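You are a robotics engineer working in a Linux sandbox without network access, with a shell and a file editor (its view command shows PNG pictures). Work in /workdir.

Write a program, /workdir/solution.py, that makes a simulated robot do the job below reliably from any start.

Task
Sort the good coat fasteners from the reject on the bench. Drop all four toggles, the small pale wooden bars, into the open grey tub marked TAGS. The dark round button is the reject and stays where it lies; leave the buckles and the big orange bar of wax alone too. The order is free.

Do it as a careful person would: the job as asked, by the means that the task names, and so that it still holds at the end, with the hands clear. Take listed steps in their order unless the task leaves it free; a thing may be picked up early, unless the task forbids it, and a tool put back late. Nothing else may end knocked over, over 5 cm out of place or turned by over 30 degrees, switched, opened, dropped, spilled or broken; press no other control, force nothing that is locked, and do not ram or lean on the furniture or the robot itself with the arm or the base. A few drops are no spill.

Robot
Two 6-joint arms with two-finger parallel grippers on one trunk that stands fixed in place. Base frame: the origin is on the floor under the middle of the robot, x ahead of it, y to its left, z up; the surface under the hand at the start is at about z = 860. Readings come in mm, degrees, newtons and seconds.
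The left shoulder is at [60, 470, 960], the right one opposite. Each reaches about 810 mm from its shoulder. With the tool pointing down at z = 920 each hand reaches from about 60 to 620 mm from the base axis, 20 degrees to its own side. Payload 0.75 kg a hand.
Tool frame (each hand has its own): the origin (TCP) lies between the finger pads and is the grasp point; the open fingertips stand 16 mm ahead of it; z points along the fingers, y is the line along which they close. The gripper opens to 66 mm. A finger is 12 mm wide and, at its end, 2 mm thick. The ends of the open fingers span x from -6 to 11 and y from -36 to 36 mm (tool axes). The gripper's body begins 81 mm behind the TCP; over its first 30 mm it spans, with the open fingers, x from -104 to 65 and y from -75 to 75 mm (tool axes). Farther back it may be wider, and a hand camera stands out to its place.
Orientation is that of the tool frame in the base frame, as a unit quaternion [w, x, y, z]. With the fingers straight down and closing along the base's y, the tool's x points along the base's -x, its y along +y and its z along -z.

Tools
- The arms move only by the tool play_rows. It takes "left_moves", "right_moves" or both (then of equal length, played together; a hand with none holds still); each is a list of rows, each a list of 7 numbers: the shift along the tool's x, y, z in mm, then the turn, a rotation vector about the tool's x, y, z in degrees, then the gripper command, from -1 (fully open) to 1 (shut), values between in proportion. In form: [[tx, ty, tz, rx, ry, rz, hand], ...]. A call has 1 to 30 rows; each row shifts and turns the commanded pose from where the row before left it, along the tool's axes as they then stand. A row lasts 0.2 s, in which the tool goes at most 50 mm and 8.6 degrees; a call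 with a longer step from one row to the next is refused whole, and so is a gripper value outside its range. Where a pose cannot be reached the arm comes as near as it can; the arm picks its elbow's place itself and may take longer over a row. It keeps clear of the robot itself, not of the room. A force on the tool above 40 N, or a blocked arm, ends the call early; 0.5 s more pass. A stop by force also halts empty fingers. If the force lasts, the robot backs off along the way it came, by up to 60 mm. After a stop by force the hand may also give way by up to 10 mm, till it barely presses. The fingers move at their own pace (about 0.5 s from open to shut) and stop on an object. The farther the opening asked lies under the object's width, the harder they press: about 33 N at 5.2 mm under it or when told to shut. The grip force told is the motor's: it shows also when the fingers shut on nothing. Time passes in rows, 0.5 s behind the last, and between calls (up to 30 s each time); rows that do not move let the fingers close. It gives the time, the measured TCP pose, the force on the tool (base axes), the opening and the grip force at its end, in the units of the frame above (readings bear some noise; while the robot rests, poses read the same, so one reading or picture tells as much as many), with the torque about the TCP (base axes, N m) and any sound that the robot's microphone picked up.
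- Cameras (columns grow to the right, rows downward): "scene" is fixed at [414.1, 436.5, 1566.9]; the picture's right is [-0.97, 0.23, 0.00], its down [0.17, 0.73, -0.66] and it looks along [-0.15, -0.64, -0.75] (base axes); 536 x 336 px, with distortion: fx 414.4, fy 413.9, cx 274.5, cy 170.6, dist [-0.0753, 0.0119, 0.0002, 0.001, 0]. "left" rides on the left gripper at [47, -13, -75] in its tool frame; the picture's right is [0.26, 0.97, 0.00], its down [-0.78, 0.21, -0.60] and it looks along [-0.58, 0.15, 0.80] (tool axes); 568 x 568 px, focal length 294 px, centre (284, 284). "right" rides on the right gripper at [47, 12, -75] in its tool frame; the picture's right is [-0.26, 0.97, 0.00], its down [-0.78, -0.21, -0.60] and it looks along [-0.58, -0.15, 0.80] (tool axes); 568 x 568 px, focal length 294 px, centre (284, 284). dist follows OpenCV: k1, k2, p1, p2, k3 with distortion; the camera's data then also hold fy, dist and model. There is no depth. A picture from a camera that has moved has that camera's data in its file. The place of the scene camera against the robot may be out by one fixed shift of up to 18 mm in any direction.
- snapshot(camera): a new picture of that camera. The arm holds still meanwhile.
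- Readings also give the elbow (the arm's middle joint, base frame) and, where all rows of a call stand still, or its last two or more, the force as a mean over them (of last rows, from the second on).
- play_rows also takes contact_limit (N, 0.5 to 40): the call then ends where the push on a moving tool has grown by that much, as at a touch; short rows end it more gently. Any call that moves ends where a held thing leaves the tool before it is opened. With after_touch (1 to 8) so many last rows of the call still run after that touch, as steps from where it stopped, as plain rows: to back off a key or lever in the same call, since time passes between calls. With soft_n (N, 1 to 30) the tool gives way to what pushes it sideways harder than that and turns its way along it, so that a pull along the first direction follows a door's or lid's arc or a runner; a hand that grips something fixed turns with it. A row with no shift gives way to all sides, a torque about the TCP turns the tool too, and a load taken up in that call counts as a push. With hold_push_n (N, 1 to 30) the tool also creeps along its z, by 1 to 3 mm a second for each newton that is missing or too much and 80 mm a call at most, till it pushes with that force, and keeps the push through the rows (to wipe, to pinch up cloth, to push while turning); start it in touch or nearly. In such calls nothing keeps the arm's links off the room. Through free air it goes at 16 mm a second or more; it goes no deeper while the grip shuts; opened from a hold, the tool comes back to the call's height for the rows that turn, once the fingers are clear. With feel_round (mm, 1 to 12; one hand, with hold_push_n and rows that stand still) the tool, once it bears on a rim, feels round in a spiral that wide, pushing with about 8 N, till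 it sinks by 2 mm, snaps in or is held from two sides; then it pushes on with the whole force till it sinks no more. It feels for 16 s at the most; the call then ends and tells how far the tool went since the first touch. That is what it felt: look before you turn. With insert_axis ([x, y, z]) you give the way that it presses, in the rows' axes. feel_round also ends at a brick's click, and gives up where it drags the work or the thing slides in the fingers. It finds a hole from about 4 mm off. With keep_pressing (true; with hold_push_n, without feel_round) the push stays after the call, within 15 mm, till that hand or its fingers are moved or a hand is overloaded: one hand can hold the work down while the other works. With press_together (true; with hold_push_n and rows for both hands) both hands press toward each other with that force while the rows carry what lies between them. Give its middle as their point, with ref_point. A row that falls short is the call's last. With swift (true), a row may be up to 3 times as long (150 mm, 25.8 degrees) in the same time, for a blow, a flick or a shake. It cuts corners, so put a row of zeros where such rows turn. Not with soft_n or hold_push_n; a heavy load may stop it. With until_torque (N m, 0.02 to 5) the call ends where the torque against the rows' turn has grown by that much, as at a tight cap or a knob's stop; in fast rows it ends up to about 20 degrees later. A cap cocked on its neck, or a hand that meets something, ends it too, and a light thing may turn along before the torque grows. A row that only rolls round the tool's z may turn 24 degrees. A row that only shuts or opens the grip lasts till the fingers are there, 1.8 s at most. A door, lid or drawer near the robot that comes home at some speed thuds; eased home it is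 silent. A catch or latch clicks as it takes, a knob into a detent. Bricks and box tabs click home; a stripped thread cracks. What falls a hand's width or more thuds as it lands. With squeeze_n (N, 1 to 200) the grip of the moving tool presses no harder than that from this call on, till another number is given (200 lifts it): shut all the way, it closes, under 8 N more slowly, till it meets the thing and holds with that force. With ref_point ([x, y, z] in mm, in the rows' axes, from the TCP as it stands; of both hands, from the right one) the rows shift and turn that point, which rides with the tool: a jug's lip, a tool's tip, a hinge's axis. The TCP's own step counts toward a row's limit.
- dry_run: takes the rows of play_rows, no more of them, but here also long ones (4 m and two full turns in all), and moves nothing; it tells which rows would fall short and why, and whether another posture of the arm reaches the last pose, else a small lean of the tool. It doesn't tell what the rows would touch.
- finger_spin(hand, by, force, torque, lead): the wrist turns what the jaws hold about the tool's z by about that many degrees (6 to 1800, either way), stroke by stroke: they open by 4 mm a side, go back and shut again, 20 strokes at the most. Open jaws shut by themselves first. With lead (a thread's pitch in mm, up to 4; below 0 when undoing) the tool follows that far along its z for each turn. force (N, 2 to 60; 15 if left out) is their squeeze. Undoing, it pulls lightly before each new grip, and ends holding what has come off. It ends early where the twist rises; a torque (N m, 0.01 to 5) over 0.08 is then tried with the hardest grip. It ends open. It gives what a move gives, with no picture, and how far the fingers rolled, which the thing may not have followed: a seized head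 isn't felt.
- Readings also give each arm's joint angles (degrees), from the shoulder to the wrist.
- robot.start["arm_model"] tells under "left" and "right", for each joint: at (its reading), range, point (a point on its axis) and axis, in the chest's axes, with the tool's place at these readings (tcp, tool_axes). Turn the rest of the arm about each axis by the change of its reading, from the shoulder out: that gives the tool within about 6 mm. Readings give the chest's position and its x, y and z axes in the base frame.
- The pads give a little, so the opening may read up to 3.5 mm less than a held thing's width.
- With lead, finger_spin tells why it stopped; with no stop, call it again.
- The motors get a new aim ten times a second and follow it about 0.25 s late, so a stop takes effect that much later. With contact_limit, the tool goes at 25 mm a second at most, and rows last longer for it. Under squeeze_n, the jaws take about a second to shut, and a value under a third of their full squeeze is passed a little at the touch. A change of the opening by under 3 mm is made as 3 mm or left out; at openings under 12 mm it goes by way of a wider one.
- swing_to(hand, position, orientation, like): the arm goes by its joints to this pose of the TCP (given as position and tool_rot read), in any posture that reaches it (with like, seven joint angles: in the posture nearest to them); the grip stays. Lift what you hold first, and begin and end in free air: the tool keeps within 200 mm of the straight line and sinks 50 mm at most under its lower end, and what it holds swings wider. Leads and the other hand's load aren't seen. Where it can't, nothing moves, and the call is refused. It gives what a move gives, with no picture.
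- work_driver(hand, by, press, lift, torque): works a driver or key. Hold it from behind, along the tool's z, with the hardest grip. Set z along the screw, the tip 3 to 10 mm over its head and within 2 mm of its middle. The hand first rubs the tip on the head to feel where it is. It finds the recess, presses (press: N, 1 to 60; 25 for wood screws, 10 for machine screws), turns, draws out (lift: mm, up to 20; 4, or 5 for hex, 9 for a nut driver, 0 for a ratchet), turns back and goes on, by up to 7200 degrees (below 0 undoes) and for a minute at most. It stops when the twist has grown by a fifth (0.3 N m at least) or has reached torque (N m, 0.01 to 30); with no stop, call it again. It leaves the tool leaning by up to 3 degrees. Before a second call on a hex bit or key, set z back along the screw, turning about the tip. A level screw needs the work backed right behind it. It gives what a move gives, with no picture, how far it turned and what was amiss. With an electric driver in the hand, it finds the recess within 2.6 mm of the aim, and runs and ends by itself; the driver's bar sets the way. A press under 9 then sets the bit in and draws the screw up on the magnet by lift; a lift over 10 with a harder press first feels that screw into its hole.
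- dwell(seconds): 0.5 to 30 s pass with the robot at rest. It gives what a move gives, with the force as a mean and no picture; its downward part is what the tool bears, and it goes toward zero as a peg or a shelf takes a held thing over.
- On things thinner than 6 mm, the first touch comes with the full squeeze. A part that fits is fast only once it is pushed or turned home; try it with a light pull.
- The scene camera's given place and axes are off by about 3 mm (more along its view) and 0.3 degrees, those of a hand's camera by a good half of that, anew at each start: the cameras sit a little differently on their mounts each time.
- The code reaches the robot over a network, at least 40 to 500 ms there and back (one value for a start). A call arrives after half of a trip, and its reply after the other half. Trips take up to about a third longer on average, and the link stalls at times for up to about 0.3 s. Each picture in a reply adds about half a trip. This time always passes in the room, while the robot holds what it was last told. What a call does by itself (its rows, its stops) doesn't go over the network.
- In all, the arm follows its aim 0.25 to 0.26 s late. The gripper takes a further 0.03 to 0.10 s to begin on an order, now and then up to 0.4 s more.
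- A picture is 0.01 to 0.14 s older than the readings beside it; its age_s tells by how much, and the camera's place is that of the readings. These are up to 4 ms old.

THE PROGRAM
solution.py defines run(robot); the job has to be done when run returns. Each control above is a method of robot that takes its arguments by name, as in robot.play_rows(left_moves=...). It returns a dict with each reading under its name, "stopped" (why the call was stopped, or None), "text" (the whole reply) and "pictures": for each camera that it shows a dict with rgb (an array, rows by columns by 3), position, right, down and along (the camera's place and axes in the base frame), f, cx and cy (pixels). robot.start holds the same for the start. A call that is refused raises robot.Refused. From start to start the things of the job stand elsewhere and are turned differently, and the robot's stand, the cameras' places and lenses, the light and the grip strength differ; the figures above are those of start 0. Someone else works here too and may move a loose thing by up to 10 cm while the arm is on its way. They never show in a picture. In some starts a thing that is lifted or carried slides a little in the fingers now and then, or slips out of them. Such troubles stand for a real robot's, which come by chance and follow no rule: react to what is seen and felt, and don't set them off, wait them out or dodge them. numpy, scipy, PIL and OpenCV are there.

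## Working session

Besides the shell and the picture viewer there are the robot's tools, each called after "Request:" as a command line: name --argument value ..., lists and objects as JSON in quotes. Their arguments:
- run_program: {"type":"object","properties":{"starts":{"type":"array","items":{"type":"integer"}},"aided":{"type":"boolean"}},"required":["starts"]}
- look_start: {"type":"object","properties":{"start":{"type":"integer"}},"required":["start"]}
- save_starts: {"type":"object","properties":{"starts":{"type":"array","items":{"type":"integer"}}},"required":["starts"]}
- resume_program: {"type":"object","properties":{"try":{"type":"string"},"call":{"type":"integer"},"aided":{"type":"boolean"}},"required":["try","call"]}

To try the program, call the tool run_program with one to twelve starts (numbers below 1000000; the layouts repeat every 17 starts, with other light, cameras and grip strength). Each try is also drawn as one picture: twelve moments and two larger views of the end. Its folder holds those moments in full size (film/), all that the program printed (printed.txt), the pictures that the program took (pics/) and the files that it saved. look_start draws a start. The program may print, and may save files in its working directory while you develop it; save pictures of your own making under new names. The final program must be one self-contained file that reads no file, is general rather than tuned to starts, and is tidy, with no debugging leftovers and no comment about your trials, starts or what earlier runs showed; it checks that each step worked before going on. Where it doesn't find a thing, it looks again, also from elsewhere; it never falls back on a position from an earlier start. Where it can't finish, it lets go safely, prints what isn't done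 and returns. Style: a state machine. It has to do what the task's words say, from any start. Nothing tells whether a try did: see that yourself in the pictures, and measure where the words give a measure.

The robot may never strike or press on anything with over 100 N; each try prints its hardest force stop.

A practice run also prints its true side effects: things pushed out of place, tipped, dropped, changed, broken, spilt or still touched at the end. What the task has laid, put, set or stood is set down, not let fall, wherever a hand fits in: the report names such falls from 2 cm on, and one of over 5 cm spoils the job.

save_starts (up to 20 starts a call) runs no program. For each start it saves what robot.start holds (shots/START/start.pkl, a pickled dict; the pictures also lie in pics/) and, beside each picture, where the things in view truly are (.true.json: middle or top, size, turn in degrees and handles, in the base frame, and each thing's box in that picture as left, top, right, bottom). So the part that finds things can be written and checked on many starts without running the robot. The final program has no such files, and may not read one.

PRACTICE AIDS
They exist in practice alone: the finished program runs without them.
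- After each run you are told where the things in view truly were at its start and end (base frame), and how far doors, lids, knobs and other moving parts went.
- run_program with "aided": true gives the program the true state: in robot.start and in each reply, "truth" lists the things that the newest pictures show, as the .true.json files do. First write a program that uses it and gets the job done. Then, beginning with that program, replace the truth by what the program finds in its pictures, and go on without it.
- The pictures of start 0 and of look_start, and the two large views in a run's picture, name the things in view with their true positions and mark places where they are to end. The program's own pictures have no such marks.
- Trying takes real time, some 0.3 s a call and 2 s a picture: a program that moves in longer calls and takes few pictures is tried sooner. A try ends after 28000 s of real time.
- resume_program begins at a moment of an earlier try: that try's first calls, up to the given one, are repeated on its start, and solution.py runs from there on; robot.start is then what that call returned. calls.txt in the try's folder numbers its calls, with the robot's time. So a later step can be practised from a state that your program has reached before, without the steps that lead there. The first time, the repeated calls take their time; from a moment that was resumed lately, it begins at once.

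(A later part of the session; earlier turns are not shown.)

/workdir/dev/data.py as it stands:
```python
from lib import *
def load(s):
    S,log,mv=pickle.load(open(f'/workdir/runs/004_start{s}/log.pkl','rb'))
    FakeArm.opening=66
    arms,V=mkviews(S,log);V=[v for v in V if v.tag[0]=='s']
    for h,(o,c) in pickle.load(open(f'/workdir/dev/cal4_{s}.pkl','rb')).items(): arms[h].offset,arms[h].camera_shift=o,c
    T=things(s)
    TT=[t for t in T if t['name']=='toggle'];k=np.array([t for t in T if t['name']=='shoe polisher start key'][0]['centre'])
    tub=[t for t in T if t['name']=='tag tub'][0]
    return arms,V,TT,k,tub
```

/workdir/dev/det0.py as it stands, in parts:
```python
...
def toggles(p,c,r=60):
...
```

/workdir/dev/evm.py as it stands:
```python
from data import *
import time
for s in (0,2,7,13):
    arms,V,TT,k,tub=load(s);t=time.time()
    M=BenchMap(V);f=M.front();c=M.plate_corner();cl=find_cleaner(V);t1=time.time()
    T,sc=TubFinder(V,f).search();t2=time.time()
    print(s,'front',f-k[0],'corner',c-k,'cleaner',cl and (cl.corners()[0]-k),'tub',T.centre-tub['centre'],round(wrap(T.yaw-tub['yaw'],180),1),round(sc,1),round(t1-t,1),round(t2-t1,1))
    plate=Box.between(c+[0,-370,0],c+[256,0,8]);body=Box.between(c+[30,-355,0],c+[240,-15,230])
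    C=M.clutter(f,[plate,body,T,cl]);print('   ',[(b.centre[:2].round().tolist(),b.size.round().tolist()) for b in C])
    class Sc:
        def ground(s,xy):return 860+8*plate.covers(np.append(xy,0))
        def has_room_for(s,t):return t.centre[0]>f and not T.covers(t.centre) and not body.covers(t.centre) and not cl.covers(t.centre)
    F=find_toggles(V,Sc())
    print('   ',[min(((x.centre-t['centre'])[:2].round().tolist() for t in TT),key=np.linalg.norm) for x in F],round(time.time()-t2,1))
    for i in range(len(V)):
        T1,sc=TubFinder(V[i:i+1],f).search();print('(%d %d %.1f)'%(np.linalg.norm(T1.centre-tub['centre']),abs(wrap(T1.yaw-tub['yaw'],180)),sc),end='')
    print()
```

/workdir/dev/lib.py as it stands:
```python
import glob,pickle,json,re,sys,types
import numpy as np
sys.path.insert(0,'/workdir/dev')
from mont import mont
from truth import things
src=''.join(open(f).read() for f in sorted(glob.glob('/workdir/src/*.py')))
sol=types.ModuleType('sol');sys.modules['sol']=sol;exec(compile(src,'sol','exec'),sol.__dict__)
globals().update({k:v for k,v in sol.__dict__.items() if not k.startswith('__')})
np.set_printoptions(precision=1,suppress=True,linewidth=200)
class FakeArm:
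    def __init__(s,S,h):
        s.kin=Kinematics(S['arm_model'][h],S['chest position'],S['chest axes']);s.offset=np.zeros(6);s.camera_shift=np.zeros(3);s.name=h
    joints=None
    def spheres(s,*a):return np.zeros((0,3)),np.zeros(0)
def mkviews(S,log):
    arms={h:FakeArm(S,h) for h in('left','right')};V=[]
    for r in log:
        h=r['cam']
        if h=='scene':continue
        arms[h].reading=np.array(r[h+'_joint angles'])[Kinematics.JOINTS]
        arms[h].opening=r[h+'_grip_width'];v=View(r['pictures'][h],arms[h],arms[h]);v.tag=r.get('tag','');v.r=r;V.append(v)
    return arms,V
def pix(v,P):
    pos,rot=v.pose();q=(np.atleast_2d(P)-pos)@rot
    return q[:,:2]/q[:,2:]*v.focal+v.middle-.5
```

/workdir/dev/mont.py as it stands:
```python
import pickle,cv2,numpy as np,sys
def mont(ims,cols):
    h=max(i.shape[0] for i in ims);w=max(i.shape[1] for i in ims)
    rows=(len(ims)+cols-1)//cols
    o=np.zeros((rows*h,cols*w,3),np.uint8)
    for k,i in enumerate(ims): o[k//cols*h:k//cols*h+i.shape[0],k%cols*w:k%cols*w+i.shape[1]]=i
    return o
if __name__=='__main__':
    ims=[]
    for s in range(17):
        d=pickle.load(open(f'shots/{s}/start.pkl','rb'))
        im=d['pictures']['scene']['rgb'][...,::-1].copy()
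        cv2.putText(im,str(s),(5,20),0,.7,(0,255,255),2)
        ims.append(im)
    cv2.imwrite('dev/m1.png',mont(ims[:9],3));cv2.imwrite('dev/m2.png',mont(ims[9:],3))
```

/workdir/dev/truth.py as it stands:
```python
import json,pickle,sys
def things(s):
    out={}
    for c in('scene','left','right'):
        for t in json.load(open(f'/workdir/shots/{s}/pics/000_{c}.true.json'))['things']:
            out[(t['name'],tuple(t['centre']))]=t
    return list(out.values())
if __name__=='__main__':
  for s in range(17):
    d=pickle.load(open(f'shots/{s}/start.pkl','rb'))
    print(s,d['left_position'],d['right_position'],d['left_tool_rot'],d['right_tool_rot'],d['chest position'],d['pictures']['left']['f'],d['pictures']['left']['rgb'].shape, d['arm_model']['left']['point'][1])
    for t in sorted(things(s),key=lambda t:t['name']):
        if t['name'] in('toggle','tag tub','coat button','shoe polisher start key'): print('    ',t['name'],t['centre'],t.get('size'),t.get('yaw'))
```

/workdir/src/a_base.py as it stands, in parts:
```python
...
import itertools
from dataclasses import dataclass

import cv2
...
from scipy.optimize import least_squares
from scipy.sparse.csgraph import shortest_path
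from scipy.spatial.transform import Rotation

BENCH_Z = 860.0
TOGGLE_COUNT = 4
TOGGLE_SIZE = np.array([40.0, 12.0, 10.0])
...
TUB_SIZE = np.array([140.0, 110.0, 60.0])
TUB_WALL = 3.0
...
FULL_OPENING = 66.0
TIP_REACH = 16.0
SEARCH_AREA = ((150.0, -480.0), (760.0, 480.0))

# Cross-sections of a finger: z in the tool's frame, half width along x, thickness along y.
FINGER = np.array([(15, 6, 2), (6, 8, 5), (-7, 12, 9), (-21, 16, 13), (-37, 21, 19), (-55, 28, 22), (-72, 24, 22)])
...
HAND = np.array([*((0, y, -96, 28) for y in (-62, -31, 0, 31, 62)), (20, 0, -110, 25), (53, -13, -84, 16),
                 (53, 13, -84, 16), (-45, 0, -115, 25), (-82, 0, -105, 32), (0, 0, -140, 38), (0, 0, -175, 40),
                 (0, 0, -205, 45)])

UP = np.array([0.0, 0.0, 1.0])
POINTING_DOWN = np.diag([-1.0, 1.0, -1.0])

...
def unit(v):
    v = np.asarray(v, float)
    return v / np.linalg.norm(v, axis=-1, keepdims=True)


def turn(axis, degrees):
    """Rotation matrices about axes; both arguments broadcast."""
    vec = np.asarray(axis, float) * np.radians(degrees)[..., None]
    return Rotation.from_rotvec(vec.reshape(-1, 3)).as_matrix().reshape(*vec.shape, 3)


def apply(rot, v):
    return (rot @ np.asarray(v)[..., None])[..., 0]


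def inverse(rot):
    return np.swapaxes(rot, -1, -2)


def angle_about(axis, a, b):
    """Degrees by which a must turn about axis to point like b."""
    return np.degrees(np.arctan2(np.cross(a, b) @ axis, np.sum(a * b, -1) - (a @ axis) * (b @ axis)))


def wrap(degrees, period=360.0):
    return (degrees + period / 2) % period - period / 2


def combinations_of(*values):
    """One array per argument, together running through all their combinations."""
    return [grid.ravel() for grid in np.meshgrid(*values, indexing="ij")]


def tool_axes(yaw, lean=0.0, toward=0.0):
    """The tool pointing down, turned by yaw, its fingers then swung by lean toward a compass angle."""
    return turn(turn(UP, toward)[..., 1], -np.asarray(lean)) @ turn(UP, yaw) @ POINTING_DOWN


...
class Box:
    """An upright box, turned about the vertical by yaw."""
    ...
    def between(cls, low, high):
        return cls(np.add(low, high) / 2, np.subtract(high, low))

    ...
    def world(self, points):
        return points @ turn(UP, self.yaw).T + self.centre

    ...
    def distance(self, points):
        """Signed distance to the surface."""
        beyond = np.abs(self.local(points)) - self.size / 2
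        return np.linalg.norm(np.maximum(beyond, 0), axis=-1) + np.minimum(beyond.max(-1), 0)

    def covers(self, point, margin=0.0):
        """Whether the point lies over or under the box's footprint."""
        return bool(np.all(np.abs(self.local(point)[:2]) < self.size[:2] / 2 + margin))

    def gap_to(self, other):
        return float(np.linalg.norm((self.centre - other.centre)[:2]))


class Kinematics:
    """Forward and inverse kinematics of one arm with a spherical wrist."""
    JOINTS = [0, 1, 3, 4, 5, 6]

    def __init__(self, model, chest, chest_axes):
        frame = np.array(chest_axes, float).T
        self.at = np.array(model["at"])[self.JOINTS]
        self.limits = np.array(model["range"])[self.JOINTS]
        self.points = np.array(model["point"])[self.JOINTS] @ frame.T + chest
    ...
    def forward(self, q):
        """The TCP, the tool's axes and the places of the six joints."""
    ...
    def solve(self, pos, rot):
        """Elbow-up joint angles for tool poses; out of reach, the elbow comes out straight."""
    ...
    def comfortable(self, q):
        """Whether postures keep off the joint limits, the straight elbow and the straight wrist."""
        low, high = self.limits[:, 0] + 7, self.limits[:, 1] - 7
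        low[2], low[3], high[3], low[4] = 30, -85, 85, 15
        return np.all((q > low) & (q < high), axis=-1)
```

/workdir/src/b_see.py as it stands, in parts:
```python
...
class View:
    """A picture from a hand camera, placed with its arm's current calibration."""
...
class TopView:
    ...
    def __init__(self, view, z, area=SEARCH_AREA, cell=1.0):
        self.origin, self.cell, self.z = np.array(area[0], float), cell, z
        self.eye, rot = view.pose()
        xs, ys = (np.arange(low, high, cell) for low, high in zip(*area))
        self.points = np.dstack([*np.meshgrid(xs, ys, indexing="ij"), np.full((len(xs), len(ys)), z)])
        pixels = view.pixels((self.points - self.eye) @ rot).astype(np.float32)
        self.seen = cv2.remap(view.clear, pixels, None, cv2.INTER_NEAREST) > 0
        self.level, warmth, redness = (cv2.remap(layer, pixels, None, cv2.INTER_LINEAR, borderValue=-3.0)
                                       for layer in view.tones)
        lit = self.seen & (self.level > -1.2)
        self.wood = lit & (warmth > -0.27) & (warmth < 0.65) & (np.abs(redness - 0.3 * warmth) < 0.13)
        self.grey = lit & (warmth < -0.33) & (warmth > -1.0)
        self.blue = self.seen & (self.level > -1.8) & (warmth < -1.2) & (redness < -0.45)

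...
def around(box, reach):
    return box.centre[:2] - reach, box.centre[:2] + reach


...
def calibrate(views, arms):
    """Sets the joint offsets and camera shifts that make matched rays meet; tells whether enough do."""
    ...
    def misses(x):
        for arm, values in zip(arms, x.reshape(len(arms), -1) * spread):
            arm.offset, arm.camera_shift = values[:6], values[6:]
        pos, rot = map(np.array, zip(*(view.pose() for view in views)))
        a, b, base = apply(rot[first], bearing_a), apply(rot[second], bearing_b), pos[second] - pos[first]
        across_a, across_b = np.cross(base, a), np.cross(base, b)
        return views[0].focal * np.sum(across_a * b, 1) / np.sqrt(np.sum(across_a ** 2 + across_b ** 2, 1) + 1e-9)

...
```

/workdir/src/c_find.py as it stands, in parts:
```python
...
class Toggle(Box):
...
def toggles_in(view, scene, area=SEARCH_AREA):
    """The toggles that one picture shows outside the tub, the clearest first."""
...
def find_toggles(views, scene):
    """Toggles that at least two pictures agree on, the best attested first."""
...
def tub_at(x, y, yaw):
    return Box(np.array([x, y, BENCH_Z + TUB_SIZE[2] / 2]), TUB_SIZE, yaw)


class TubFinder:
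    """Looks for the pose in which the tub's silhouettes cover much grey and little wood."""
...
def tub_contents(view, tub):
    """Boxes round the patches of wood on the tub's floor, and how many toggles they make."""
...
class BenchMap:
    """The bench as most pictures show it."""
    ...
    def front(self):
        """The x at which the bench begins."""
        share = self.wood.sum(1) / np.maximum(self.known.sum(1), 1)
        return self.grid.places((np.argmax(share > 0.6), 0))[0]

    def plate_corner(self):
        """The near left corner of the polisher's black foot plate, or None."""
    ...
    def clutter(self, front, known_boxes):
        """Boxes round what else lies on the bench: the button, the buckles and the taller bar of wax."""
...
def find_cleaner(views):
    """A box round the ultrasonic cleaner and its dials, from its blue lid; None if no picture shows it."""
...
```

```bash
cd /workdir; sed -i 's/(warmth < -1.2) & (redness < -0.45)/(warmth < -0.9) \& (redness < -0.38)/; s/(warmth > -1.0)/(warmth > -0.9)/' src/b_see.py; python dev/evm.py
```

```text
0 front -252.0 corner [ -26.   46. -160.] cleaner [ -71.  474. -160.] tub [ 6. -4.  0.] -0.5 15.3 0.9 0.2
    [([372.0, -318.0], [25.0, 25.0, 12.0]), ([362.0, -435.0], [97.0, 58.0, 35.0]), ([327.0, 328.0], [68.0, 54.0, 12.0]), ([327.0, 219.0], [66.0, 54.0, 12.0])]
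    [[2.0, -1.0], [2.0, -3.0], [2.0, -3.0], [4.0, 1.0]] 2.4
(17 5 0.2)(14 3 0.6)(8 0 0.9)(7 1 1.0)(5 1 1.1)(5 2 1.1)(9 1 0.8)(9 0 1.2)(3 2 1.2)(421 23 0.2)(420 21 0.2)(8 1 1.0)(10 1 0.4)(1 0 1.4)(6 1 1.0)(4 1 1.6)(7 0 1.4)(28 89 0.7)
2 front -256.0 corner [ -22.   54. -160.] cleaner [ -73.  488. -160.] tub [9.7 5.  0. ] -0.2 14.4 0.3 0.3
    [([375.0, -227.0], [25.0, 25.0, 12.0]), ([375.0, 272.0], [68.0, 54.0, 12.0]), ([372.0, 381.0], [70.0, 52.0, 12.0]), ([366.0, -365.0], [132.0, 58.0, 35.0])]
    [[6.0, 4.0], [3.0, 4.0], [2.0, 5.0], [6.0, 3.0]] 2.0
(322 74 0.0)(40 8 0.1)(12 0 0.5)(12 0 0.7)(8 0 1.4)(10 0 1.2)(7 1 0.8)(12 0 0.7)(14 1 1.1)(442 80 0.1)(10 1 0.4)(11 1 0.5)(6 0 1.1)(6 1 1.5)(6 0 1.5)(7 1 1.6)(13 1 0.7)(12 0 1.1)
7 front -252.0 corner [ -34.   48. -160.] cleaner [ -69.  468. -160.] tub [-0.2 -7.5  0. ] -2.3 13.2 0.3 0.3
    [([319.0, -287.0], [26.0, 26.0, 12.0]), ([307.0, -421.0], [125.0, 56.0, 35.0]), ([276.0, 372.0], [56.0, 72.0, 12.0]), ([276.0, 263.0], [66.0, 56.0, 12.0])]
    [[-2.0, -3.0], [1.0, -4.0], [0.0, -3.0], [3.0, -5.0]] 2.0
(355 6 0.0)(40 84 0.4)(4 6 0.9)(6 3 1.0)(5 0 1.0)(4 0 0.8)(9 0 0.7)(8 0 1.0)(4 1 1.0)(497 84 0.1)(493 6 0.1)(29 90 1.0)(9 1 0.8)(9 0 1.2)(10 0 0.5)(6 7 1.4)(10 0 1.3)(28 90 0.4)
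13 front -260.0 corner [ -32.   42. -160.] cleaner [ -73.  466. -160.] tub [ 4.8 -6.5  0. ] -1.0 12.8 0.3 0.3
    [([417.0, -249.0], [25.0, 25.0, 12.0]), ([404.0, -386.0], [133.0, 57.0, 35.0]), ([375.0, 326.0], [68.0, 54.0, 12.0]), ([375.0, 218.0], [68.0, 54.0, 12.0])]
    [[-3.0, -5.0], [-2.0, -4.0], [-1.0, -3.0], [-1.0, -5.0]] 1.7
(300 4 0.0)(221 4 0.2)(281 4 0.3)(7 0 1.1)(9 1 1.3)(9 0 1.3)(13 1 0.9)(263 4 0.2)(5 1 0.7)(398 86 0.2)(389 4 0.2)(3 0 0.4)(9 0 0.9)(3 2 1.6)(2 1 1.5)(2 0 1.5)(5 1 0.6)(12 1 0.8)
```

```bash
cd /workdir; cat >> src/c_find.py <<'E'


class Scene:
    """What is known of the bench. Until it has been seen, its whole back counts as built up."""

    def __init__(self):
        self.front = self.plate = self.tub = None
        self.machines = [Box.between((445, -900, BENCH_Z), (1000, 900, BENCH_Z + 235))]
        self.toggles, self.clutter, self.in_tub = [], [], []

    def read(self, views):
        """Takes in a survey; tells whether it showed the bench, the polisher and the tub."""
        bench = BenchMap(views)
        if self.plate is None:
            corner = bench.plate_corner()
            if corner is None:
                return False
            self.front, self.plate = bench.front(), Box.between(corner + (0, -370, 0), corner + (256, 0, 8))
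            polisher = Box.between(corner + (29, -355, 0), corner + (240, -9, 232))
            self.machines = [polisher, *filter(None, [find_cleaner(views)])]
        if not self.locate_tub(views):
            return False
        self.clutter = bench.clutter(self.front, [self.plate, self.tub, *self.machines])
        self.toggles = find_toggles(views, self)
        return True

    def locate_tub(self, views):
        tub, score = TubFinder(views, self.front).search()
        if score > 1.0:
            self.tub = tub
        return score > 1.0

    def tub_is_in_place(self, views):
        finder = TubFinder(views, self.front)
        tub, score = finder.search()
        same = tub.gap_to(self.tub) < 18 and abs(wrap(tub.yaw - self.tub.yaw, 180)) < 12
        return score > 0.3 and (same or finder.score((*self.tub.centre[:2], self.tub.yaw)) > 0.9 * score)

    def ground(self, xy):
        return BENCH_Z + self.plate.size[2] * self.plate.covers(np.append(xy, BENCH_Z))

    def has_room_for(self, toggle):
        taken = any(box.covers(toggle.centre, -3) for box in (self.tub, *self.machines))
        return toggle.centre[0] > self.front - 5 and not taken

    def tub_walls(self):
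        walls = []
        for axis, side in itertools.product((0, 1), (-1, 1)):
            size, shift = TUB_SIZE.copy(), np.zeros(3)
            size[axis], shift[axis] = TUB_WALL + 4, side * (TUB_SIZE[axis] - TUB_WALL) / 2
            walls.append(Box(self.tub.world(shift), size, self.tub.yaw))
        return walls

    def obstacles(self, but=None):
        boxes = [OVERHEAD, self.plate, *self.machines, *self.clutter, *self.toggles, *self.in_tub]
        return [box for box in boxes + (self.tub_walls() if self.tub else []) if box is not None and box is not but]
E
python - <<'E'
s=open('/workdir/src/a_base.py').read()
s=s.replace("from scipy.sparse.csgraph import shortest_path\n","from scipy.spatial.distance import cdist\n")
s=s.replace("from dataclasses import dataclass\n","from dataclasses import dataclass, replace\nfrom enum import Enum, auto\n")
s=s.replace("TIP_REACH = 16.0\n","TIP_REACH = 16.0\nTRAVEL_Z = BENCH_Z + 88.0\nHAND_CAMERA = np.array([47.0, 0.0, -75.0])\n")
s=s.replace("UP = np.array([0.0, 0.0, 1.0])\n","X_AXIS, Y_AXIS, UP = np.eye(3)\n")
s=s.replace('''class Kinematics:''','''OVERHEAD = Box.between((460, -1000, BENCH_Z + 520), (1000, 1000, 2000))
LOW_ZONE = Box.between((0, -1000, 0), (1000, 1000, BENCH_Z + 68))


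class Kinematics:''')
open('/workdir/src/a_base.py','w').write(s)
E
cat > src/d_move.py <<'E'


# ---------------------------------------------------------------- moving

class Stopped(Exception):
    """A move ended early or no safe way was found for it."""


@dataclass(eq=False)
class Reach:
    """A tool pose low on the bench or in the tub, entered and left along the fingers."""
    tip: np.ndarray
    rot: np.ndarray
    opening: float
    cost: float = 0.0

    def pose(self, height):
        """The TCP and the tool's axes with the fingertips this much higher."""
        ahead = self.rot[..., 2]
        return self.tip - ahead * (TIP_REACH + height / -ahead[..., 2])[..., None], self.rot

    @property
    def entry(self):
        """The height from which the hand may travel."""
        return TRAVEL_Z - self.tip[..., 2]

    def carried_along(self, old, new):
        """The same reach for a toggle that has turned out to lie a little differently."""
        spin = turn(UP, wrap(new.yaw - old.yaw, 180))
        return replace(self, tip=new.centre + spin @ (self.tip - old.centre), rot=spin @ self.rot)


def hand_spheres(opening):
    """Spheres round the fingers and the hand, with a margin that grows toward the wrist."""
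    z, half, thickness = (np.interp([15, 10, 4, -3, -11, -20, -30, -42, -56, -70], FINGER[::-1, 0], column)
                          for column in FINGER[::-1].T)
    radius = thickness / 2
    spheres = np.vstack([*(np.column_stack([end * (half - radius), side * (opening / 2 + radius), z, radius])
                           for end in (-1, 0, 1) for side in (-1, 1)), HAND])
    spheres[:, 3] += np.minimum(2.5 + 0.08 * (TIP_REACH - spheres[:, 2]), 12)
    return spheres


class Arm:
    """One arm. Postures are true joint angles: the readings plus the calibrated offsets."""
    FRICTION_LAG = np.array([0.2, 0.9, 0.45, 0.3, 0.3, 0.3])

    def __init__(self, robot, name):
        self.robot, self.name, self.side = robot, name, 1 if name == "left" else -1
        start = robot.start
        self.kin = Kinematics(start["arm_model"][name], start["chest position"], start["chest axes"])
        self.offset, self.camera_shift, self.lag = np.zeros(6), np.zeros(3), np.zeros(6)
        self.ordered_opening, self.load = FULL_OPENING, np.zeros((0, 4))
        self.note(start)

    def note(self, reply):
        self.reading = np.array(reply[f"{self.name}_joint angles"])[Kinematics.JOINTS]
        self.read_z = reply[f"{self.name}_position"][2]
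        self.opening = reply[f"{self.name}_grip_width"]

    @property
    def joints(self):
        return self.reading + self.offset

    @property
    def holding(self):
        return self.ordered_opening == 0 and self.opening > 5

    def here(self):
        tcp, tool, _ = self.kin.forward(self.joints)
        return Reach(tcp + TIP_REACH * tool[:, 2], tool, self.opening)

    def bearing_to(self, point):
        """The compass angle from the shoulder to a point."""
        return angle_about(UP, X_AXIS, point - self.kin.points[1])

    def spheres(self, q, opening):
        """Centres and radii of spheres round the hand, what it holds and the forearm."""
        tcp, tool, joints = self.kin.forward(q)
        hand = np.vstack([hand_spheres(opening), self.load])
        shares = np.linspace(0, 0.85, 6)[:, None]
        forearm = (1 - shares) * joints[..., 2:3, :] + shares * joints[..., 4:5, :]
        centres = np.concatenate([tcp[..., None, :] + hand[:, :3] @ inverse(tool), forearm], axis=-2)
        return centres, np.append(hand[:, 3], np.full(len(shares), 55.0))

    def steps(self, postures, length):
        """The way through postures, cut into steps of this length at most."""
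        way = [postures[0]]
        for a, b in itertools.pairwise(postures):
            tcp, tool, _ = self.kin.forward(np.linspace(a, b, 9))
            shift = np.linalg.norm(np.diff(tcp, axis=0), axis=1).max()
            swing = np.degrees(Rotation.from_matrix(inverse(tool[:-1]) @ tool[1:]).magnitude().max())
            way.extend(np.linspace(a, b, 2 + int(8 * max(shift / length, swing / 5.0)))[1:])
        return np.array(way)

    def play(self, rows):
        rows = np.column_stack([rows, np.full(len(rows), 1 - 2 * self.ordered_opening / FULL_OPENING)])
        for first in range(0, len(rows), 30):
            try:
                reply = self.robot.play_rows(**{f"{self.name}_moves": rows[first:first + 30].tolist()})
            except self.robot.Refused as refusal:
                raise Stopped(f"the {self.name} arm refused a move: {refusal}") from refusal
            self.note(reply)
            if reply["stopped"]:
                self.lag = np.zeros(6)
                raise Stopped(f"the {self.name} arm stopped: {reply['stopped']}")

    def follow(self, postures, step=25.0):
        """Goes through postures, leading each joint by the lag that its friction causes."""
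        way = self.steps([self.joints, *postures], step) - self.offset
        aims = [way[0] + self.lag]
        for change, q in zip(np.diff(way, axis=0), way[1:]):
            self.lag = np.clip(self.lag + np.clip(4 * change, -1.2, 1.2), -self.FRICTION_LAG, self.FRICTION_LAG)
            aims.append(q + self.lag)
        tcp, tool, _ = self.kin.forward(aims)
        back = inverse(tool[:-1])
        turns = Rotation.from_matrix(back @ tool[1:]).as_rotvec(degrees=True)
        self.play(np.column_stack([apply(back, np.diff(tcp, axis=0)), turns]))

    def settle(self, goal, tolerance):
        """Corrects the posture until the TCP is within the tolerance of the goal."""
        for corrections_left in range(4, -1, -1):
            miss = np.linalg.norm(self.kin.forward(self.joints)[0] - self.kin.forward(goal)[0])
            if miss < tolerance or not corrections_left:
                break
            self.follow([goal], step=12.0)
        if miss > tolerance + 8:
            raise Stopped(f"the {self.name} arm stays {miss:.0f} mm off its goal")

    def glide(self, reach, height):
        """Goes along the reach's line to a height over its end."""
        now = self.here().tip[2] - reach.tip[2]
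        heights = np.linspace(now, height, 2 + int(abs(height - now) / 20))[1:]
        self.follow(self.kin.solve(*reach.pose(heights)), step=10.0)

    def nudge(self, distance):
        self.play([[0, 0, distance, 0, 0, 0]])

    def touch_down(self, reach):
        """Creeps on until the fingertips come to rest on the bench, and eases off again."""
        heights = [self.read_z]
        while len(heights) < 16 and self.here().tip[2] > reach.tip[2] - 9:
            self.nudge(2.0)
            heights.append(self.read_z)
            patience = 2 if self.here().tip[2] < reach.tip[2] + 8 else 4
            if len(heights) > patience and heights[-1 - patience] - heights[-1] < 1.2:
                self.nudge(-2.0 * patience - 1)
                return

    def set_opening(self, opening):
        self.ordered_opening = min(opening, FULL_OPENING)
        self.play(np.zeros((4, 6)))
        if not self.holding:
            self.load = np.zeros((0, 4))


class Planner:
    """Finds poses and ways for one arm that keep clear of the scene and of the other arm."""

    def __init__(self, arm, other_arm, scene, but=None):
        self.arm, self.scene, self.boxes = arm, scene, scene.obstacles(but)
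        centres, radii = other_arm.spheres(other_arm.joints, other_arm.opening)
        self.other_centres = np.vstack([centres[radii > 30], other_arm.here().pose(25.0)[0]])
        self.other_radii = np.append(radii[radii > 30], 65.0) + 15

    def clearance(self, q, opening, travelling):
        centres, radii = self.arm.spheres(q, opening)
        gaps = (cdist(centres.reshape(-1, 3), self.other_centres) - self.other_radii).min(1).reshape(centres.shape[:-1])
        for box in self.boxes + [LOW_ZONE] * travelling:
            gaps = np.minimum(gaps, box.distance(centres))
        gaps = np.where(radii > 14, np.minimum(gaps, centres[..., 2] - BENCH_Z), gaps)
        return (gaps - radii).min(-1)

    def reaches(self, tip, rot, opening, cost, wanted_gap):
        """The candidate reaches that can be made, with a tight fit and a strained arm added to their costs."""
        every = Reach(tip, rot, opening)
        q = np.array([self.arm.kin.solve(*every.pose(share * every.entry)) for share in (0, 0.3, 0.6, 1)])
        able = np.flatnonzero(self.arm.kin.comfortable(q).all(0))
        if not len(able):
            return []
        q = q[:, able]
        gap = np.min([self.clearance(level, opening, False) for level in q[:-1]], axis=0)
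        free = (gap > -2.5) & (self.clearance(q[-1], FULL_OPENING, True) > 0)
        cost = (cost[able] + 6 * np.maximum(wanted_gap - gap, 0) + 20 * np.maximum(-gap, 0)
                + 0.8 * np.maximum(60 - q[..., 2].min(0), 0) + 0.05 * np.abs(q[0, :, 5] - self.arm.joints[5]))
        return [Reach(tip[i], rot[i], opening, c) for i, c in zip(able[free], cost[free])]

    def grasps(self, toggle):
        """Ways to take a toggle, across it or by its ends, the best first."""
        found = []
        for quarter, opening, penalty in ((0, 38, 0), (0, 26, 15), (90, 62, 45), (90, 54, 60)):
            half, pitch, roll = combinations_of((0, 180), np.arange(-45, 46, 7.5), (-9, 0, 9))
            rot = tool_axes(toggle.yaw + quarter + half) @ turn(Y_AXIS, pitch) @ turn(X_AXIS, roll)
            lowest = 6 * np.abs(rot[:, 2, 0]) + opening / 2 * np.abs(rot[:, 2, 1])
            tip = toggle.centre + rot[..., 2] * ((TOGGLE_SIZE[2] / 2 - lowest) / -rot[:, 2, 2])[:, None]
            cost = penalty + 0.8 * np.abs(pitch) + np.abs(roll) * opening / 10
            found += self.reaches(tip, rot, opening, cost, wanted_gap=7)
        return sorted(found, key=lambda reach: reach.cost)

    def releases(self, tips, cost):
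        """Ways to let go with the fingertips at one of these points, the best first."""
        which, yaw, lean = combinations_of(np.arange(len(tips)), np.arange(0, 360, 30), (0, 15, 30, 45))
        rot = tool_axes(yaw, lean, self.arm.bearing_to(tips[which]))
        opening = (self.arm.opening if self.arm.holding else TOGGLE_SIZE[1]) + 14
        found = self.reaches(tips[which], rot, opening, cost[which] + 0.5 * lean, wanted_gap=10)
        return sorted(found, key=lambda reach: reach.cost)

    def releases_in_tub(self):
        x, y, height = combinations_of((-34, -12, 12, 34), (-20, 0, 20), (20, 36, 55, 76))
        tips = self.scene.tub.world(np.column_stack([x, y, height - TUB_SIZE[2] / 2]))
        floor = tips * (1, 1, 0) + BENCH_Z * UP
        crowding = sum(np.maximum(24 - box.distance(floor), 0) for box in self.scene.in_tub)
        return self.releases(tips, 1.5 * height + 1.5 * crowding + np.hypot(x, y) * (height - 20) / 40)

    def releases_on_bench(self):
        """Free places near the middle, where both arms reach."""
        x, y = combinations_of(self.scene.front + np.arange(60, 200, 40), np.arange(-240, 241, 40))
        tips = np.column_stack([x, y, np.full(len(x), BENCH_Z + 5)])
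        room = np.min([box.distance(tips) for box in (self.scene.tub, *self.boxes)], axis=0)
        return self.releases(tips[room > 45], 0.2 * (x + np.abs(y))[room > 45])

    def viewpoints(self, target):
        """Postures from which the hand's camera looks down on a point past the fingers, the steepest first."""
        yaw, tilt, aside = combinations_of(np.arange(0, 360, 20), np.arange(0, 41, 8), (-20, 0, 20))
        sight = tool_axes(yaw, tilt, self.arm.bearing_to(target))
        rot = sight @ turn(X_AXIS, aside) @ turn(Y_AXIS, 12)
        q = self.arm.kin.solve(target - 245 * sight[..., 2] - rot @ HAND_CAMERA, rot)
        able = self.arm.kin.comfortable(q) & (self.clearance(q, FULL_OPENING, True) > 5)
        cost = tilt + 0.2 * np.abs(aside) + 0.03 * np.abs(q - self.arm.joints).sum(1)
        return q[able][np.argsort(cost[able])]

    def detours(self, q):
        """Postures higher, nearer to the robot and farther to the arm's own side than this one."""
        tcp, tool, _ = self.arm.kin.forward(q)
        shifts = np.column_stack(combinations_of((0, -50, -120), (0, 80 * self.arm.side), (0, 50, 120)))[1:]
        nearby = self.arm.kin.solve(tcp + shifts, tool)
        return [q, *nearby[self.arm.kin.comfortable(nearby)]]

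    def route(self, goal):
        """Postures that lead to the goal, or None. A held toggle stays over the bench."""
        arm, start = self.arm, self.arm.joints
        opening = arm.opening if arm.holding else FULL_OPENING
        least_gap = min(self.clearance(start, opening, True), 0) - 1
        least_x = min(arm.kin.forward([start, goal])[0][:, 0].min(), self.scene.front + 40) - 5 if arm.holding else 0

        def free(a, b):
            way = arm.steps([a, b], 12.0)
            return self.clearance(way, opening, True).min() > least_gap and arm.kin.forward(way)[0][:, 0].min() > least_x

        if free(start, goal):
            return [goal]
        exits, entries = ([q for q in self.detours(end) if free(end, q)] for end in (start, goal))
        ways = sorted(([start, a, b, goal] for a in exits for b in entries),
                      key=lambda way: np.linalg.norm(np.diff(arm.kin.forward(way)[0], axis=0), axis=1).sum())
        return next((way[1:] for way in ways if free(*way[1:3])), None)

    def travel(self, goal):
        """Goes to a posture if there is a safe way, and tells whether there was."""
        opening = self.arm.opening if self.arm.holding else FULL_OPENING
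        way = self.route(goal) if self.clearance(goal, opening, True) > 0 else None
        if way is not None:
            self.arm.follow(way)
            self.arm.settle(goal, 8.0)
        return way is not None

    def enter(self, reaches):
        """Goes to the entry of the first reach that a safe way leads to; returns that reach or None."""
        return next((reach for reach in reaches[:12] if self.travel(self.arm.kin.solve(*reach.pose(reach.entry)))), None)
E
cat > src/e_job.py <<'E'


# ---------------------------------------------------------------- the job

class State(Enum):
    SURVEY = auto()
    CHOOSE = auto()
    APPROACH = auto()
    ALIGN = auto()
    GRASP = auto()
    LIFT = auto()
    CARRY = auto()
    RELEASE = auto()
    INSPECT = auto()
    SET_DOWN = auto()
    RECOVER = auto()
    VERIFY = auto()
    FINISH = auto()
    DONE = auto()


class Job:
    """The state machine: each state is a method that does one step, checks it and names the next state."""
    MAX_SURVEYS = 16
    MAX_SEARCHES = 3
    MAX_STOPS = 25
    # Survey poses: x, distance from the middle line, z, and the turn and lean toward the middle.
    SURVEY_POSES = np.array([(280, 330, 1130, 0, 0), (370, 280, 1130, 0, 0), (370, 220, 1130, 80, 0),
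                             (360, 150, 1130, 45, 0), (370, 160, 1120, 0, 5), (370, 60, 1120, 0, 22),
                             (300, 90, 1120, 0, 5), (300, 150, 1130, -40, 0), (300, 200, 1190, 0, 12)], float)

    def __init__(self, robot):
        self.robot, self.scene = robot, Scene()
        self.arms = [Arm(robot, "right"), Arm(robot, "left")]
        self.arm = self.target = self.reach = None
        self.options, self.misses = [], []
        self.calibrated = self.survey_is_fresh = False
        self.surveys = self.searches = self.stops = self.counted = 0
        self.random = np.random.default_rng(0)

    def run(self):
        state = State.SURVEY
        while state is not State.DONE and self.stops <= self.MAX_STOPS + 3:
            try:
                state = getattr(self, state.name.lower())()
            except Stopped as reason:
                print(f"{state.name}: {reason}")
                self.stops += 1
                state = State.RECOVER if self.stops < self.MAX_STOPS else State.FINISH
        if self.counted >= TOGGLE_COUNT and not self.scene.toggles:
            print("All four toggles are in the tub.")
        else:
            print(f"Not done: {self.counted} of {TOGGLE_COUNT} toggles were seen in the tub, "
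                  f"{len(self.scene.toggles)} on the bench.")

    # -- helpers

    def other(self, arm):
        return self.arms[arm is self.arms[0]]

    def planner(self, arm, but=None):
        return Planner(arm, self.other(arm), self.scene, but)

    def look(self, arm):
        return View(self.robot.snapshot(camera=arm.name)["pictures"][arm.name], arm, self.other(arm))

    def stand_by(self, arm):
        """Takes an arm to its own side, with its camera on the tub."""
        place = np.array([280.0, 320.0 * arm.side, 1120.0])
        sight = (self.scene.tub.centre if self.scene.tub else np.array([430.0, 0.0, BENCH_Z])) - place
        azimuth = angle_about(UP, X_AXIS, sight)
        lean = np.degrees(np.arccos(-unit(sight)[2])) - 15
        if not self.planner(arm).travel(arm.kin.solve(place, tool_axes(azimuth, lean, azimuth))):
            print(f"The {arm.name} arm finds no safe way to its side and stays where it is.")

    def tour(self, arm):
        """Pictures of the bench from an arm's survey poses, which differ a little each time."""
        views = []
        for pose in self.SURVEY_POSES:
            x, y, z, yaw, lean = pose + (self.surveys > 1) * self.random.uniform(-1, 1, 5) * (15, 30, 5, 15, 0)
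            place = np.array([x, y * arm.side, z])
            goal = arm.kin.solve(place, tool_axes(-yaw * arm.side, lean, arm.bearing_to(place)))
            if arm.kin.comfortable(goal) and self.planner(arm).travel(goal):
                views.append(self.look(arm))
        self.stand_by(arm)
        return views

    def look_down_on(self, arm, point):
        """A picture from above a point, or None if the arm cannot get one."""
        planner = self.planner(arm)
        return self.look(arm) if any(planner.travel(q) for q in planner.viewpoints(point)[:6]) else None

    def search(self, arm):
        """Pictures from above of the places that the tub and the machines may hide from the survey."""
        points = self.scene.tub.centre + turn(UP, np.arange(0, 360, 60) + 20 * self.searches) @ (120, 0, -30)
        views = [self.look_down_on(arm, point) for point in points]
        self.stand_by(arm)
        return list(filter(None, views))

    def count_in_tub(self, arm):
        view = self.look_down_on(arm, self.scene.tub.centre - 25 * UP) or self.look(arm)
        self.scene.in_tub, count = tub_contents(view, self.scene.tub)
        self.stand_by(arm)
        return count

    def misses_at(self, toggle):
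        return [rot for place, rot in self.misses if toggle.distance(place) < 12]

    def miss(self, reason):
        """Notes a failed attempt, so that the next one at this place is made differently."""
        self.misses.append((self.target.centre, self.reach.rot))
        raise Stopped(reason)

    def sharpen_target(self, view):
        """Moves the grasp onto the toggle as a close picture shows it; tells whether it does show it."""
        for toggle in toggles_in(view, self.scene, around(self.target, 50)):
            if toggle.gap_to(self.target) < 12 and abs(wrap(toggle.yaw - self.target.yaw, 180)) < 15:
                self.reach = self.reach.carried_along(self.target, toggle)
                self.target.centre, self.target.yaw = toggle.centre, toggle.yaw
                return True
        return False

    def back_out(self, arm):
        """Draws the hand back along its fingers, or straight up, to the travel height."""
        here = arm.here()
        if here.entry > 8:
            arm.glide(here, here.entry)

    def check_hold(self):
        if not self.arm.holding:
            raise Stopped("the toggle has slipped out of the fingers")

    def let_go(self):
        self.arm.glide(self.reach, 0.0)
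        self.check_hold()
        self.arm.set_opening(self.reach.opening)
        self.arm.glide(self.reach, self.reach.entry)
        self.arm.set_opening(FULL_OPENING)

    # -- states

    def survey(self):
        if self.surveys == self.MAX_SURVEYS:
            return State.FINISH
        self.surveys += 1
        for arm in self.arms:
            arm.ordered_opening = FULL_OPENING
            self.stand_by(arm)
        views = [view for arm in self.arms for view in self.tour(arm)]
        if self.searches:
            views += [view for arm in self.arms for view in self.search(arm)]
        self.calibrated = self.calibrated or calibrate(views, self.arms)
        self.survey_is_fresh = self.calibrated and self.scene.read(views)
        return State.CHOOSE if self.survey_is_fresh else State.SURVEY

    def choose(self):
        if not self.scene.toggles:
            return State.VERIFY if self.survey_is_fresh else State.SURVEY
        plans = []
        for arm in self.arms:
            detour = 0 if self.planner(arm).releases_in_tub() else 300
            for toggle in self.scene.toggles:
                grasps, missed = self.planner(arm, but=toggle).grasps(toggle), self.misses_at(toggle)
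                for grasp in grasps:
                    grasp.cost += sum(60 for rot in missed if np.trace(rot.T @ grasp.rot) > 2.6)
                grasps.sort(key=lambda grasp: grasp.cost)
                if grasps and len(missed) < 6:
                    plans.append((grasps[0].cost + detour + 100 * len(missed), arm, toggle, grasps))
        if not plans:
            self.searches += 1
            return State.SURVEY if self.searches < self.MAX_SEARCHES else State.VERIFY
        _, self.arm, self.target, self.options = min(plans, key=lambda plan: plan[0])
        return State.APPROACH

    def approach(self):
        self.survey_is_fresh = False
        entered = self.planner(self.arm).enter(self.options)
        self.reach = entered or self.options[0]
        if entered is None:
            self.miss("no safe way leads to the toggle")
        return State.ALIGN

    def align(self):
        views = [self.look(self.other(self.arm)), self.look(self.arm)]
        if not self.scene.tub_is_in_place(views):
            raise Stopped("the tub is not where it was")
        if not self.sharpen_target(views[1]) and len(self.misses_at(self.target)) < 2:
            self.miss("the toggle is not where it was")
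        return State.GRASP

    def grasp(self):
        arm = self.arm
        arm.set_opening(self.reach.opening)
        arm.settle(arm.kin.solve(*self.reach.pose(self.reach.entry)), 4.0)
        arm.glide(self.reach, 55.0)
        arm.glide(self.reach, 34.0)
        self.sharpen_target(self.look(arm))
        arm.glide(self.reach, 22.0)
        arm.glide(self.reach, 12.0)
        arm.touch_down(self.reach)
        arm.set_opening(0)
        expected = TOGGLE_SIZE[0] if self.reach.opening > TOGGLE_SIZE[0] else TOGGLE_SIZE[1]
        if abs(arm.opening - (expected - 1)) > 5:
            width = arm.opening
            arm.set_opening(self.reach.opening)
            self.miss(f"the fingers shut to {width:.0f} mm, which is no toggle")
        tcp, tool = arm.here().pose(0.0)
        axis = self.target.world(np.outer(np.linspace(-14, 14, 5), X_AXIS))
        arm.load = np.column_stack([(axis - tcp) @ tool, np.full(len(axis), 9.0)])
        self.scene.toggles.remove(self.target)
        return State.LIFT

    def lift(self):
        self.arm.glide(self.reach, self.reach.entry + 4)
        self.check_hold()
        return State.CARRY

    def carry(self):
        planner, helper = self.planner(self.arm), self.other(self.arm)
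        self.reach = planner.enter(planner.releases_in_tub())
        self.check_hold()
        if self.reach is None:
            return State.SET_DOWN
        views = [self.look(helper), self.look(self.arm)]
        if self.scene.tub_is_in_place(views):
            return State.RELEASE
        print("The tub is not where it was.")
        self.stops += 1
        self.scene.in_tub = []
        found = self.stops < self.MAX_STOPS and self.scene.locate_tub(views + self.tour(helper))
        return State.CARRY if found else State.SET_DOWN

    def release(self):
        self.arm.settle(self.arm.kin.solve(*self.reach.pose(self.reach.entry)), 4.0)
        self.let_go()
        return State.INSPECT

    def inspect(self):
        before, self.counted = self.counted, self.count_in_tub(self.arm)
        return State.CHOOSE if self.counted > before else State.SURVEY

    def set_down(self):
        planner = self.planner(self.arm)
        self.reach = planner.enter(planner.releases_on_bench())
        if self.reach is None:
            raise Stopped("no free place to set the toggle down")
        self.let_go()
        return State.SURVEY

    def recover(self):
        for arm in self.arms:
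            self.back_out(arm)
            if not arm.holding:
                arm.set_opening(FULL_OPENING)
        return State.CARRY if self.arm and self.arm.holding else State.SURVEY

    def verify(self):
        for arm in self.arms:
            self.counted = max(self.count_in_tub(arm), self.counted * (arm is not self.arms[0]))
            if self.counted >= TOGGLE_COUNT:
                return State.FINISH
        self.searches += 1
        return State.SURVEY if self.searches <= self.MAX_SEARCHES else State.FINISH

    def finish(self):
        for arm in self.arms:
            if arm.holding:
                self.set_down()
            self.back_out(arm)
            arm.set_opening(FULL_OPENING)
            self.stand_by(arm)
        return State.DONE


def run(robot):
    Job(robot).run()
E
cat > dev/shim.py <<'E'


# ---- DEV SHIM
import pickle, time
_run = run
def run(robot):
    LOG = []
    class R:
        start, Refused = robot.start, robot.Refused
        def play_rows(s, **k):
            r = robot.play_rows(**k); LOG.append(('rows', k, {a: b for a, b in r.items() if a != 'pictures'})); s.clock = r.get('clock'); return r
        def snapshot(s, **k):
            r = robot.snapshot(**k); LOG.append(('snap', k, r)); return r
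    rr = R(); rr.clock = 0
    job = Job(rr); trace = []
    def hook(name):
        f = getattr(job, name)
        def g():
            LOG.append(('state', name, None)); t = time.process_time()
            try: return f()
            finally:
                x = ''
                if name == 'survey': x = '%d' % len(job.scene.toggles)
                if name == 'approach': x = '%s %s o%d c%d l%d' % (job.arm.name[0], job.target.centre[:2].round().astype(int).tolist(), job.reach.opening, job.reach.cost, np.degrees(np.arccos(-job.reach.rot[2, 2])))
                if name == 'grasp': x = 'z%.1f w%.1f' % (job.arm.here().tip[2] - job.reach.tip[2], job.arm.opening)
                if name == 'carry' and job.reach: x = 'h%d l%d' % (job.reach.tip[2] - 860, np.degrees(np.arccos(-job.reach.rot[2, 2])))
                if name in ('inspect', 'verify'): x = '%d' % job.counted
                if name not in ('choose', 'align', 'lift', 'release'): trace.append(name[:4] + '(' + x + ')')
                LOG.append(('info', name, pickle.dumps(dict(cal=[(a.offset, a.camera_shift) for a in job.arms], reach=job.reach and vars(job.reach), toggles=[vars(b) for b in job.scene.toggles], tub=job.scene.tub and vars(job.scene.tub), cpu=time.process_time() - t))))
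        setattr(job, name, g)
    for st in State:
        if st is not State.DONE: hook(st.name.lower())
    try: job.run()
    finally:
        print(' '.join(trace), 't=%s' % rr.clock)
        pickle.dump((robot.start, LOG), open('log.pkl', 'wb'))
E
cat > dev/build.sh <<'E'
cd /workdir; cat src/*.py > solution.py; [ "$1" = final ] || cat dev/shim.py >> solution.py; python -c "import ast;ast.parse(open('solution.py').read())"; wc -l solution.py
E
cat > dev/offline.py <<'E'
"""planner check on true layouts with a perfect kinematic robot"""
from lib import *
import time
def scene_of(s):
    T=things(s);k=np.array([t for t in T if t['name']=='shoe polisher start key'][0]['centre']);c=k+[-28,50,-160]
    sc=Scene();sc.front=k[0]-258;sc.plate=Box.between(c+(0,-370,0),c+(256,0,8))
    sc.machines=[Box.between(c+(29,-355,0),c+(240,-9,232)),Box.between(k+(-71,472,-160),k+(190,770,-8))]
    tb=[t for t in T if t['name']=='tag tub'][0];sc.tub=tub_at(*tb['centre'][:2],tb['yaw'])
    sc.toggles=[Toggle(np.array(t['centre'],float),TOGGLE_SIZE,t['yaw']) for t in T if t['name']=='toggle']
    sc.clutter=[Box(np.array(t['centre'],float),np.array(t['size'],float),t['yaw']) for t in T if t['name'] in('coat button','belt buckle','bar of shoe wax')]
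    return sc
class Rob:
    class Refused(Exception):pass
    def __init__(s,st):s.start=pickle.load(open(f'/workdir/shots/{st}/start.pkl','rb'))
def follow(self,postures,step=25.):self.reading=np.array(postures[-1])-self.offset;self.nway=len(postures)
Arm.follow=follow
if __name__=='__main__':
  for s in range(17):
    job=Job(Rob(s));t=time.time();job.look=lambda a:1
    for a in job.arms:job.stand_by(a)
    job.surveys=1;n=[len(job.tour(a)) for a in job.arms]
    job.scene=scene_of(s)
    for a in job.arms:job.stand_by(a)
    job.surveys=2;n+=[len(job.tour(a)) for a in job.arms];out=[]
    while job.scene.toggles:
        if job.choose()!=State.APPROACH:out.append('NOPLAN');break
        job.approach();a=job.arm;r=job.reach;o='%s o%d c%d l%d w%d'%(a.name[0],r.opening,r.cost,np.degrees(np.arccos(-r.rot[2,2])),a.nway)
        job.scene.toggles.remove(job.target);a.ordered_opening=0;a.opening=11 if r.opening<40 else 39
        p=job.planner(a);r=p.enter(p.releases_in_tub());o+=' >h%d l%d w%d'%(r.tip[2]-860,np.degrees(np.arccos(-r.rot[2,2])),a.nway) if r else ' NOREL'
        a.ordered_opening=a.opening=66
        v=job.look_down_on(a,job.scene.tub.centre-25*UP);tcp,R,_=a.kin.forward(a.joints);e=tcp+R@HAND_CAMERA-job.scene.tub.centre
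        o+=' v%d'%np.hypot(*e[:2]) if v else ' NOVIEW';job.stand_by(a);out.append(o)
    print(s,n,' | '.join(out),'%.0fs'%(time.time()-t))
E
python dev/offline.py
```

```text
0 [9, 9, 9, 9] r o38 c0 l0 w1 >h20 l15 w1 v0 | r o38 c0 l0 w1 >h20 l15 w1 v0 | l o38 c3 l0 w1 >h20 l15 w1 v34 | l o38 c8 l7 w1 >h20 l15 w1 v34 12s
1 [9, 9, 9, 9] r o38 c2 l0 w1 >h55 l45 w1 v67 | r o38 c3 l0 w1 >h55 l45 w1 v67 | l o38 c4 l0 w1 >h20 l15 w1 v0 | l o38 c13 l7 w1 >h20 l15 w1 v0 8s
2 [9, 9, 9, 9] l o38 c0 l0 w1 >h20 l15 w1 v33 | r o38 c0 l0 w1 >h36 l29 w1 v34 | r o38 c1 l0 w1 >h36 l29 w1 v34 | l o38 c2 l0 w1 >h20 l15 w1 v33 9s
3 [9, 9, 9, 9] l o38 c0 l0 w1 >h20 l15 w1 v0 | r o38 c1 l0 w1 >h20 l15 w1 v0 | r o38 c6 l0 w1 >h20 l15 w1 v0 | l o38 c8 l7 w1 >h20 l15 w1 v0 10s
4 [9, 9, 9, 9] r o38 c0 l0 w1 >h20 l15 w1 v0 | l o38 c2 l0 w1 >h20 l15 w1 v0 | r o38 c3 l0 w1 >h20 l15 w1 v0 | l o38 c7 l7 w1 >h20 l15 w1 v0 11s/workdir/dev/offline.py:27: RuntimeWarning: invalid value encountered in arccos
  job.approach();a=job.arm;r=job.reach;o='%s o%d c%d l%d w%d'%(a.name[0],r.opening,r.cost,np.degrees(np.arccos(-r.rot[2,2])),a.nway)
Traceback (most recent call last):
  File "/workdir/dev/offline.py", line 27, in <module>
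    job.approach();a=job.arm;r=job.reach;o='%s o%d c%d l%d w%d'%(a.name[0],r.opening,r.cost,np.degrees(np.arccos(-r.rot[2,2])),a.nway)
                                           ~~~~~~~~~~~~~~~~~~~~^~~~~~~~~~~~~~~~~~~~~~~~~~~~~~~~~~~~~~~~~~~~~~~~~~~~~~~~~~~~~~~~~~~~~~~
ValueError: cannot convert float NaN to integer
```

```bash
cd /workdir; sed -i 's/np.arccos(-r.rot\[2,2\])/np.arccos(min(1,-r.rot[2,2]))/g; s/for s in range(17)/for s in range(5,17)/' dev/offline.py; sed -i 's/np.arccos(-job.reach.rot\[2, 2\])/np.arccos(min(1, -job.reach.rot[2, 2]))/g' dev/shim.py; python dev/offline.py; bash dev/build.sh
```

```text
5 [9, 9, 9, 9] r o38 c0 l0 w1 >h36 l29 w1 v34 | l o38 c2 l0 w1 >h20 l29 w1 v34 | r o38 c3 l0 w1 >h36 l29 w3 v34 | l o38 c4 l0 w1 >h36 l29 w1 v34 9s
6 [9, 9, 9, 9] r o38 c2 l0 w1 >h20 l15 w1 v0 | r o38 c20 l22 w1 >h20 l15 w1 v0 | l o38 c21 l22 w1 >h20 l0 w1 v0 | l o38 c46 l11 w1 >h20 l0 w1 v0 11s
7 [9, 9, 9, 9] l o38 c2 l0 w1 >h20 l15 w1 v0 | r o38 c2 l0 w1 >h20 l0 w1 v0 | l o38 c21 l15 w1 >h20 l15 w1 v0 | r o62 c88 l22 w1 >h20 l15 w1 v0 10s
8 [9, 9, 9, 9] r o38 c1 l0 w1 >h55 l45 w1 v67 | l o38 c3 l0 w1 >h20 l15 w1 v0 | l o38 c6 l7 w1 >h20 l15 w1 v0 | r o38 c35 l22 w1 >h55 l45 w3 v67 8s
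9 [9, 9, 9, 9] r o38 c0 l0 w1 >h20 l15 w1 v0 | r o38 c1 l0 w1 >h20 l15 w1 v0 | l o38 c1 l0 w1 >h20 l15 w1 v0 | l o38 c4 l0 w1 >h20 l15 w1 v0 10s
10 [9, 9, 9, 9] r o38 c3 l0 w1 >h20 l0 w1 v0 | l o38 c4 l0 w1 >h36 l29 w1 v34 | r o38 c7 l7 w1 >h20 l0 w1 v0 | l o38 c16 l15 w1 >h36 l29 w1 v34 10s
11 [9, 9, 9, 9] r o38 c1 l0 w1 >h20 l15 w1 v0 | l o38 c1 l0 w1 >h36 l29 w1 v34 | l o38 c3 l0 w1 >h36 l29 w1 v34 | r o38 c69 l11 w1 >h20 l15 w1 v0 9s
12 [9, 9, 9, 9] r o38 c0 l0 w1 >h20 l15 w1 v0 | l o38 c1 l0 w1 >h20 l15 w1 v0 | l o38 c7 l7 w1 >h20 l15 w1 v0 | r o26 c84 l22 w1 >h20 l15 w1 v0 9s
13 [9, 9, 9, 9] r o38 c3 l0 w1 >h36 l29 w1 v34 | r o38 c4 l0 w1 >h36 l29 w1 v34 | r o38 c10 l0 w1 >h36 l29 w1 v34 | l o38 c13 l15 w1 >h55 l45 w1 v67 7s
14 [9, 9, 9, 9] l o38 c0 l0 w1 >h20 l15 w1 v0 | l o38 c2 l0 w1 >h20 l0 w1 v0 | l o38 c3 l0 w1 >h20 l0 w1 v0 | r o38 c15 l15 w1 >h36 l29 w1 v67 8s
15 [9, 9, 9, 9] l o38 c1 l0 w1 >h20 l15 w1 v34 | l o38 c2 l0 w1 >h20 l15 w1 v34 | r o38 c27 l29 w1 >h20 l0 w1 v0 | r o26 c37 l0 w1 >h20 l0 w1 v0 10s
16 [9, 9, 9, 9] l o38 c0 l0 w1 >h20 l15 w1 v0 | r o38 c1 l0 w1 >h55 l45 w1 v67 | r o38 c28 l7 w1 >h55 l45 w1 v67 | l o38 c29 l0 w1 >h20 l15 w1 v0 9s
1133 solution.py
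```

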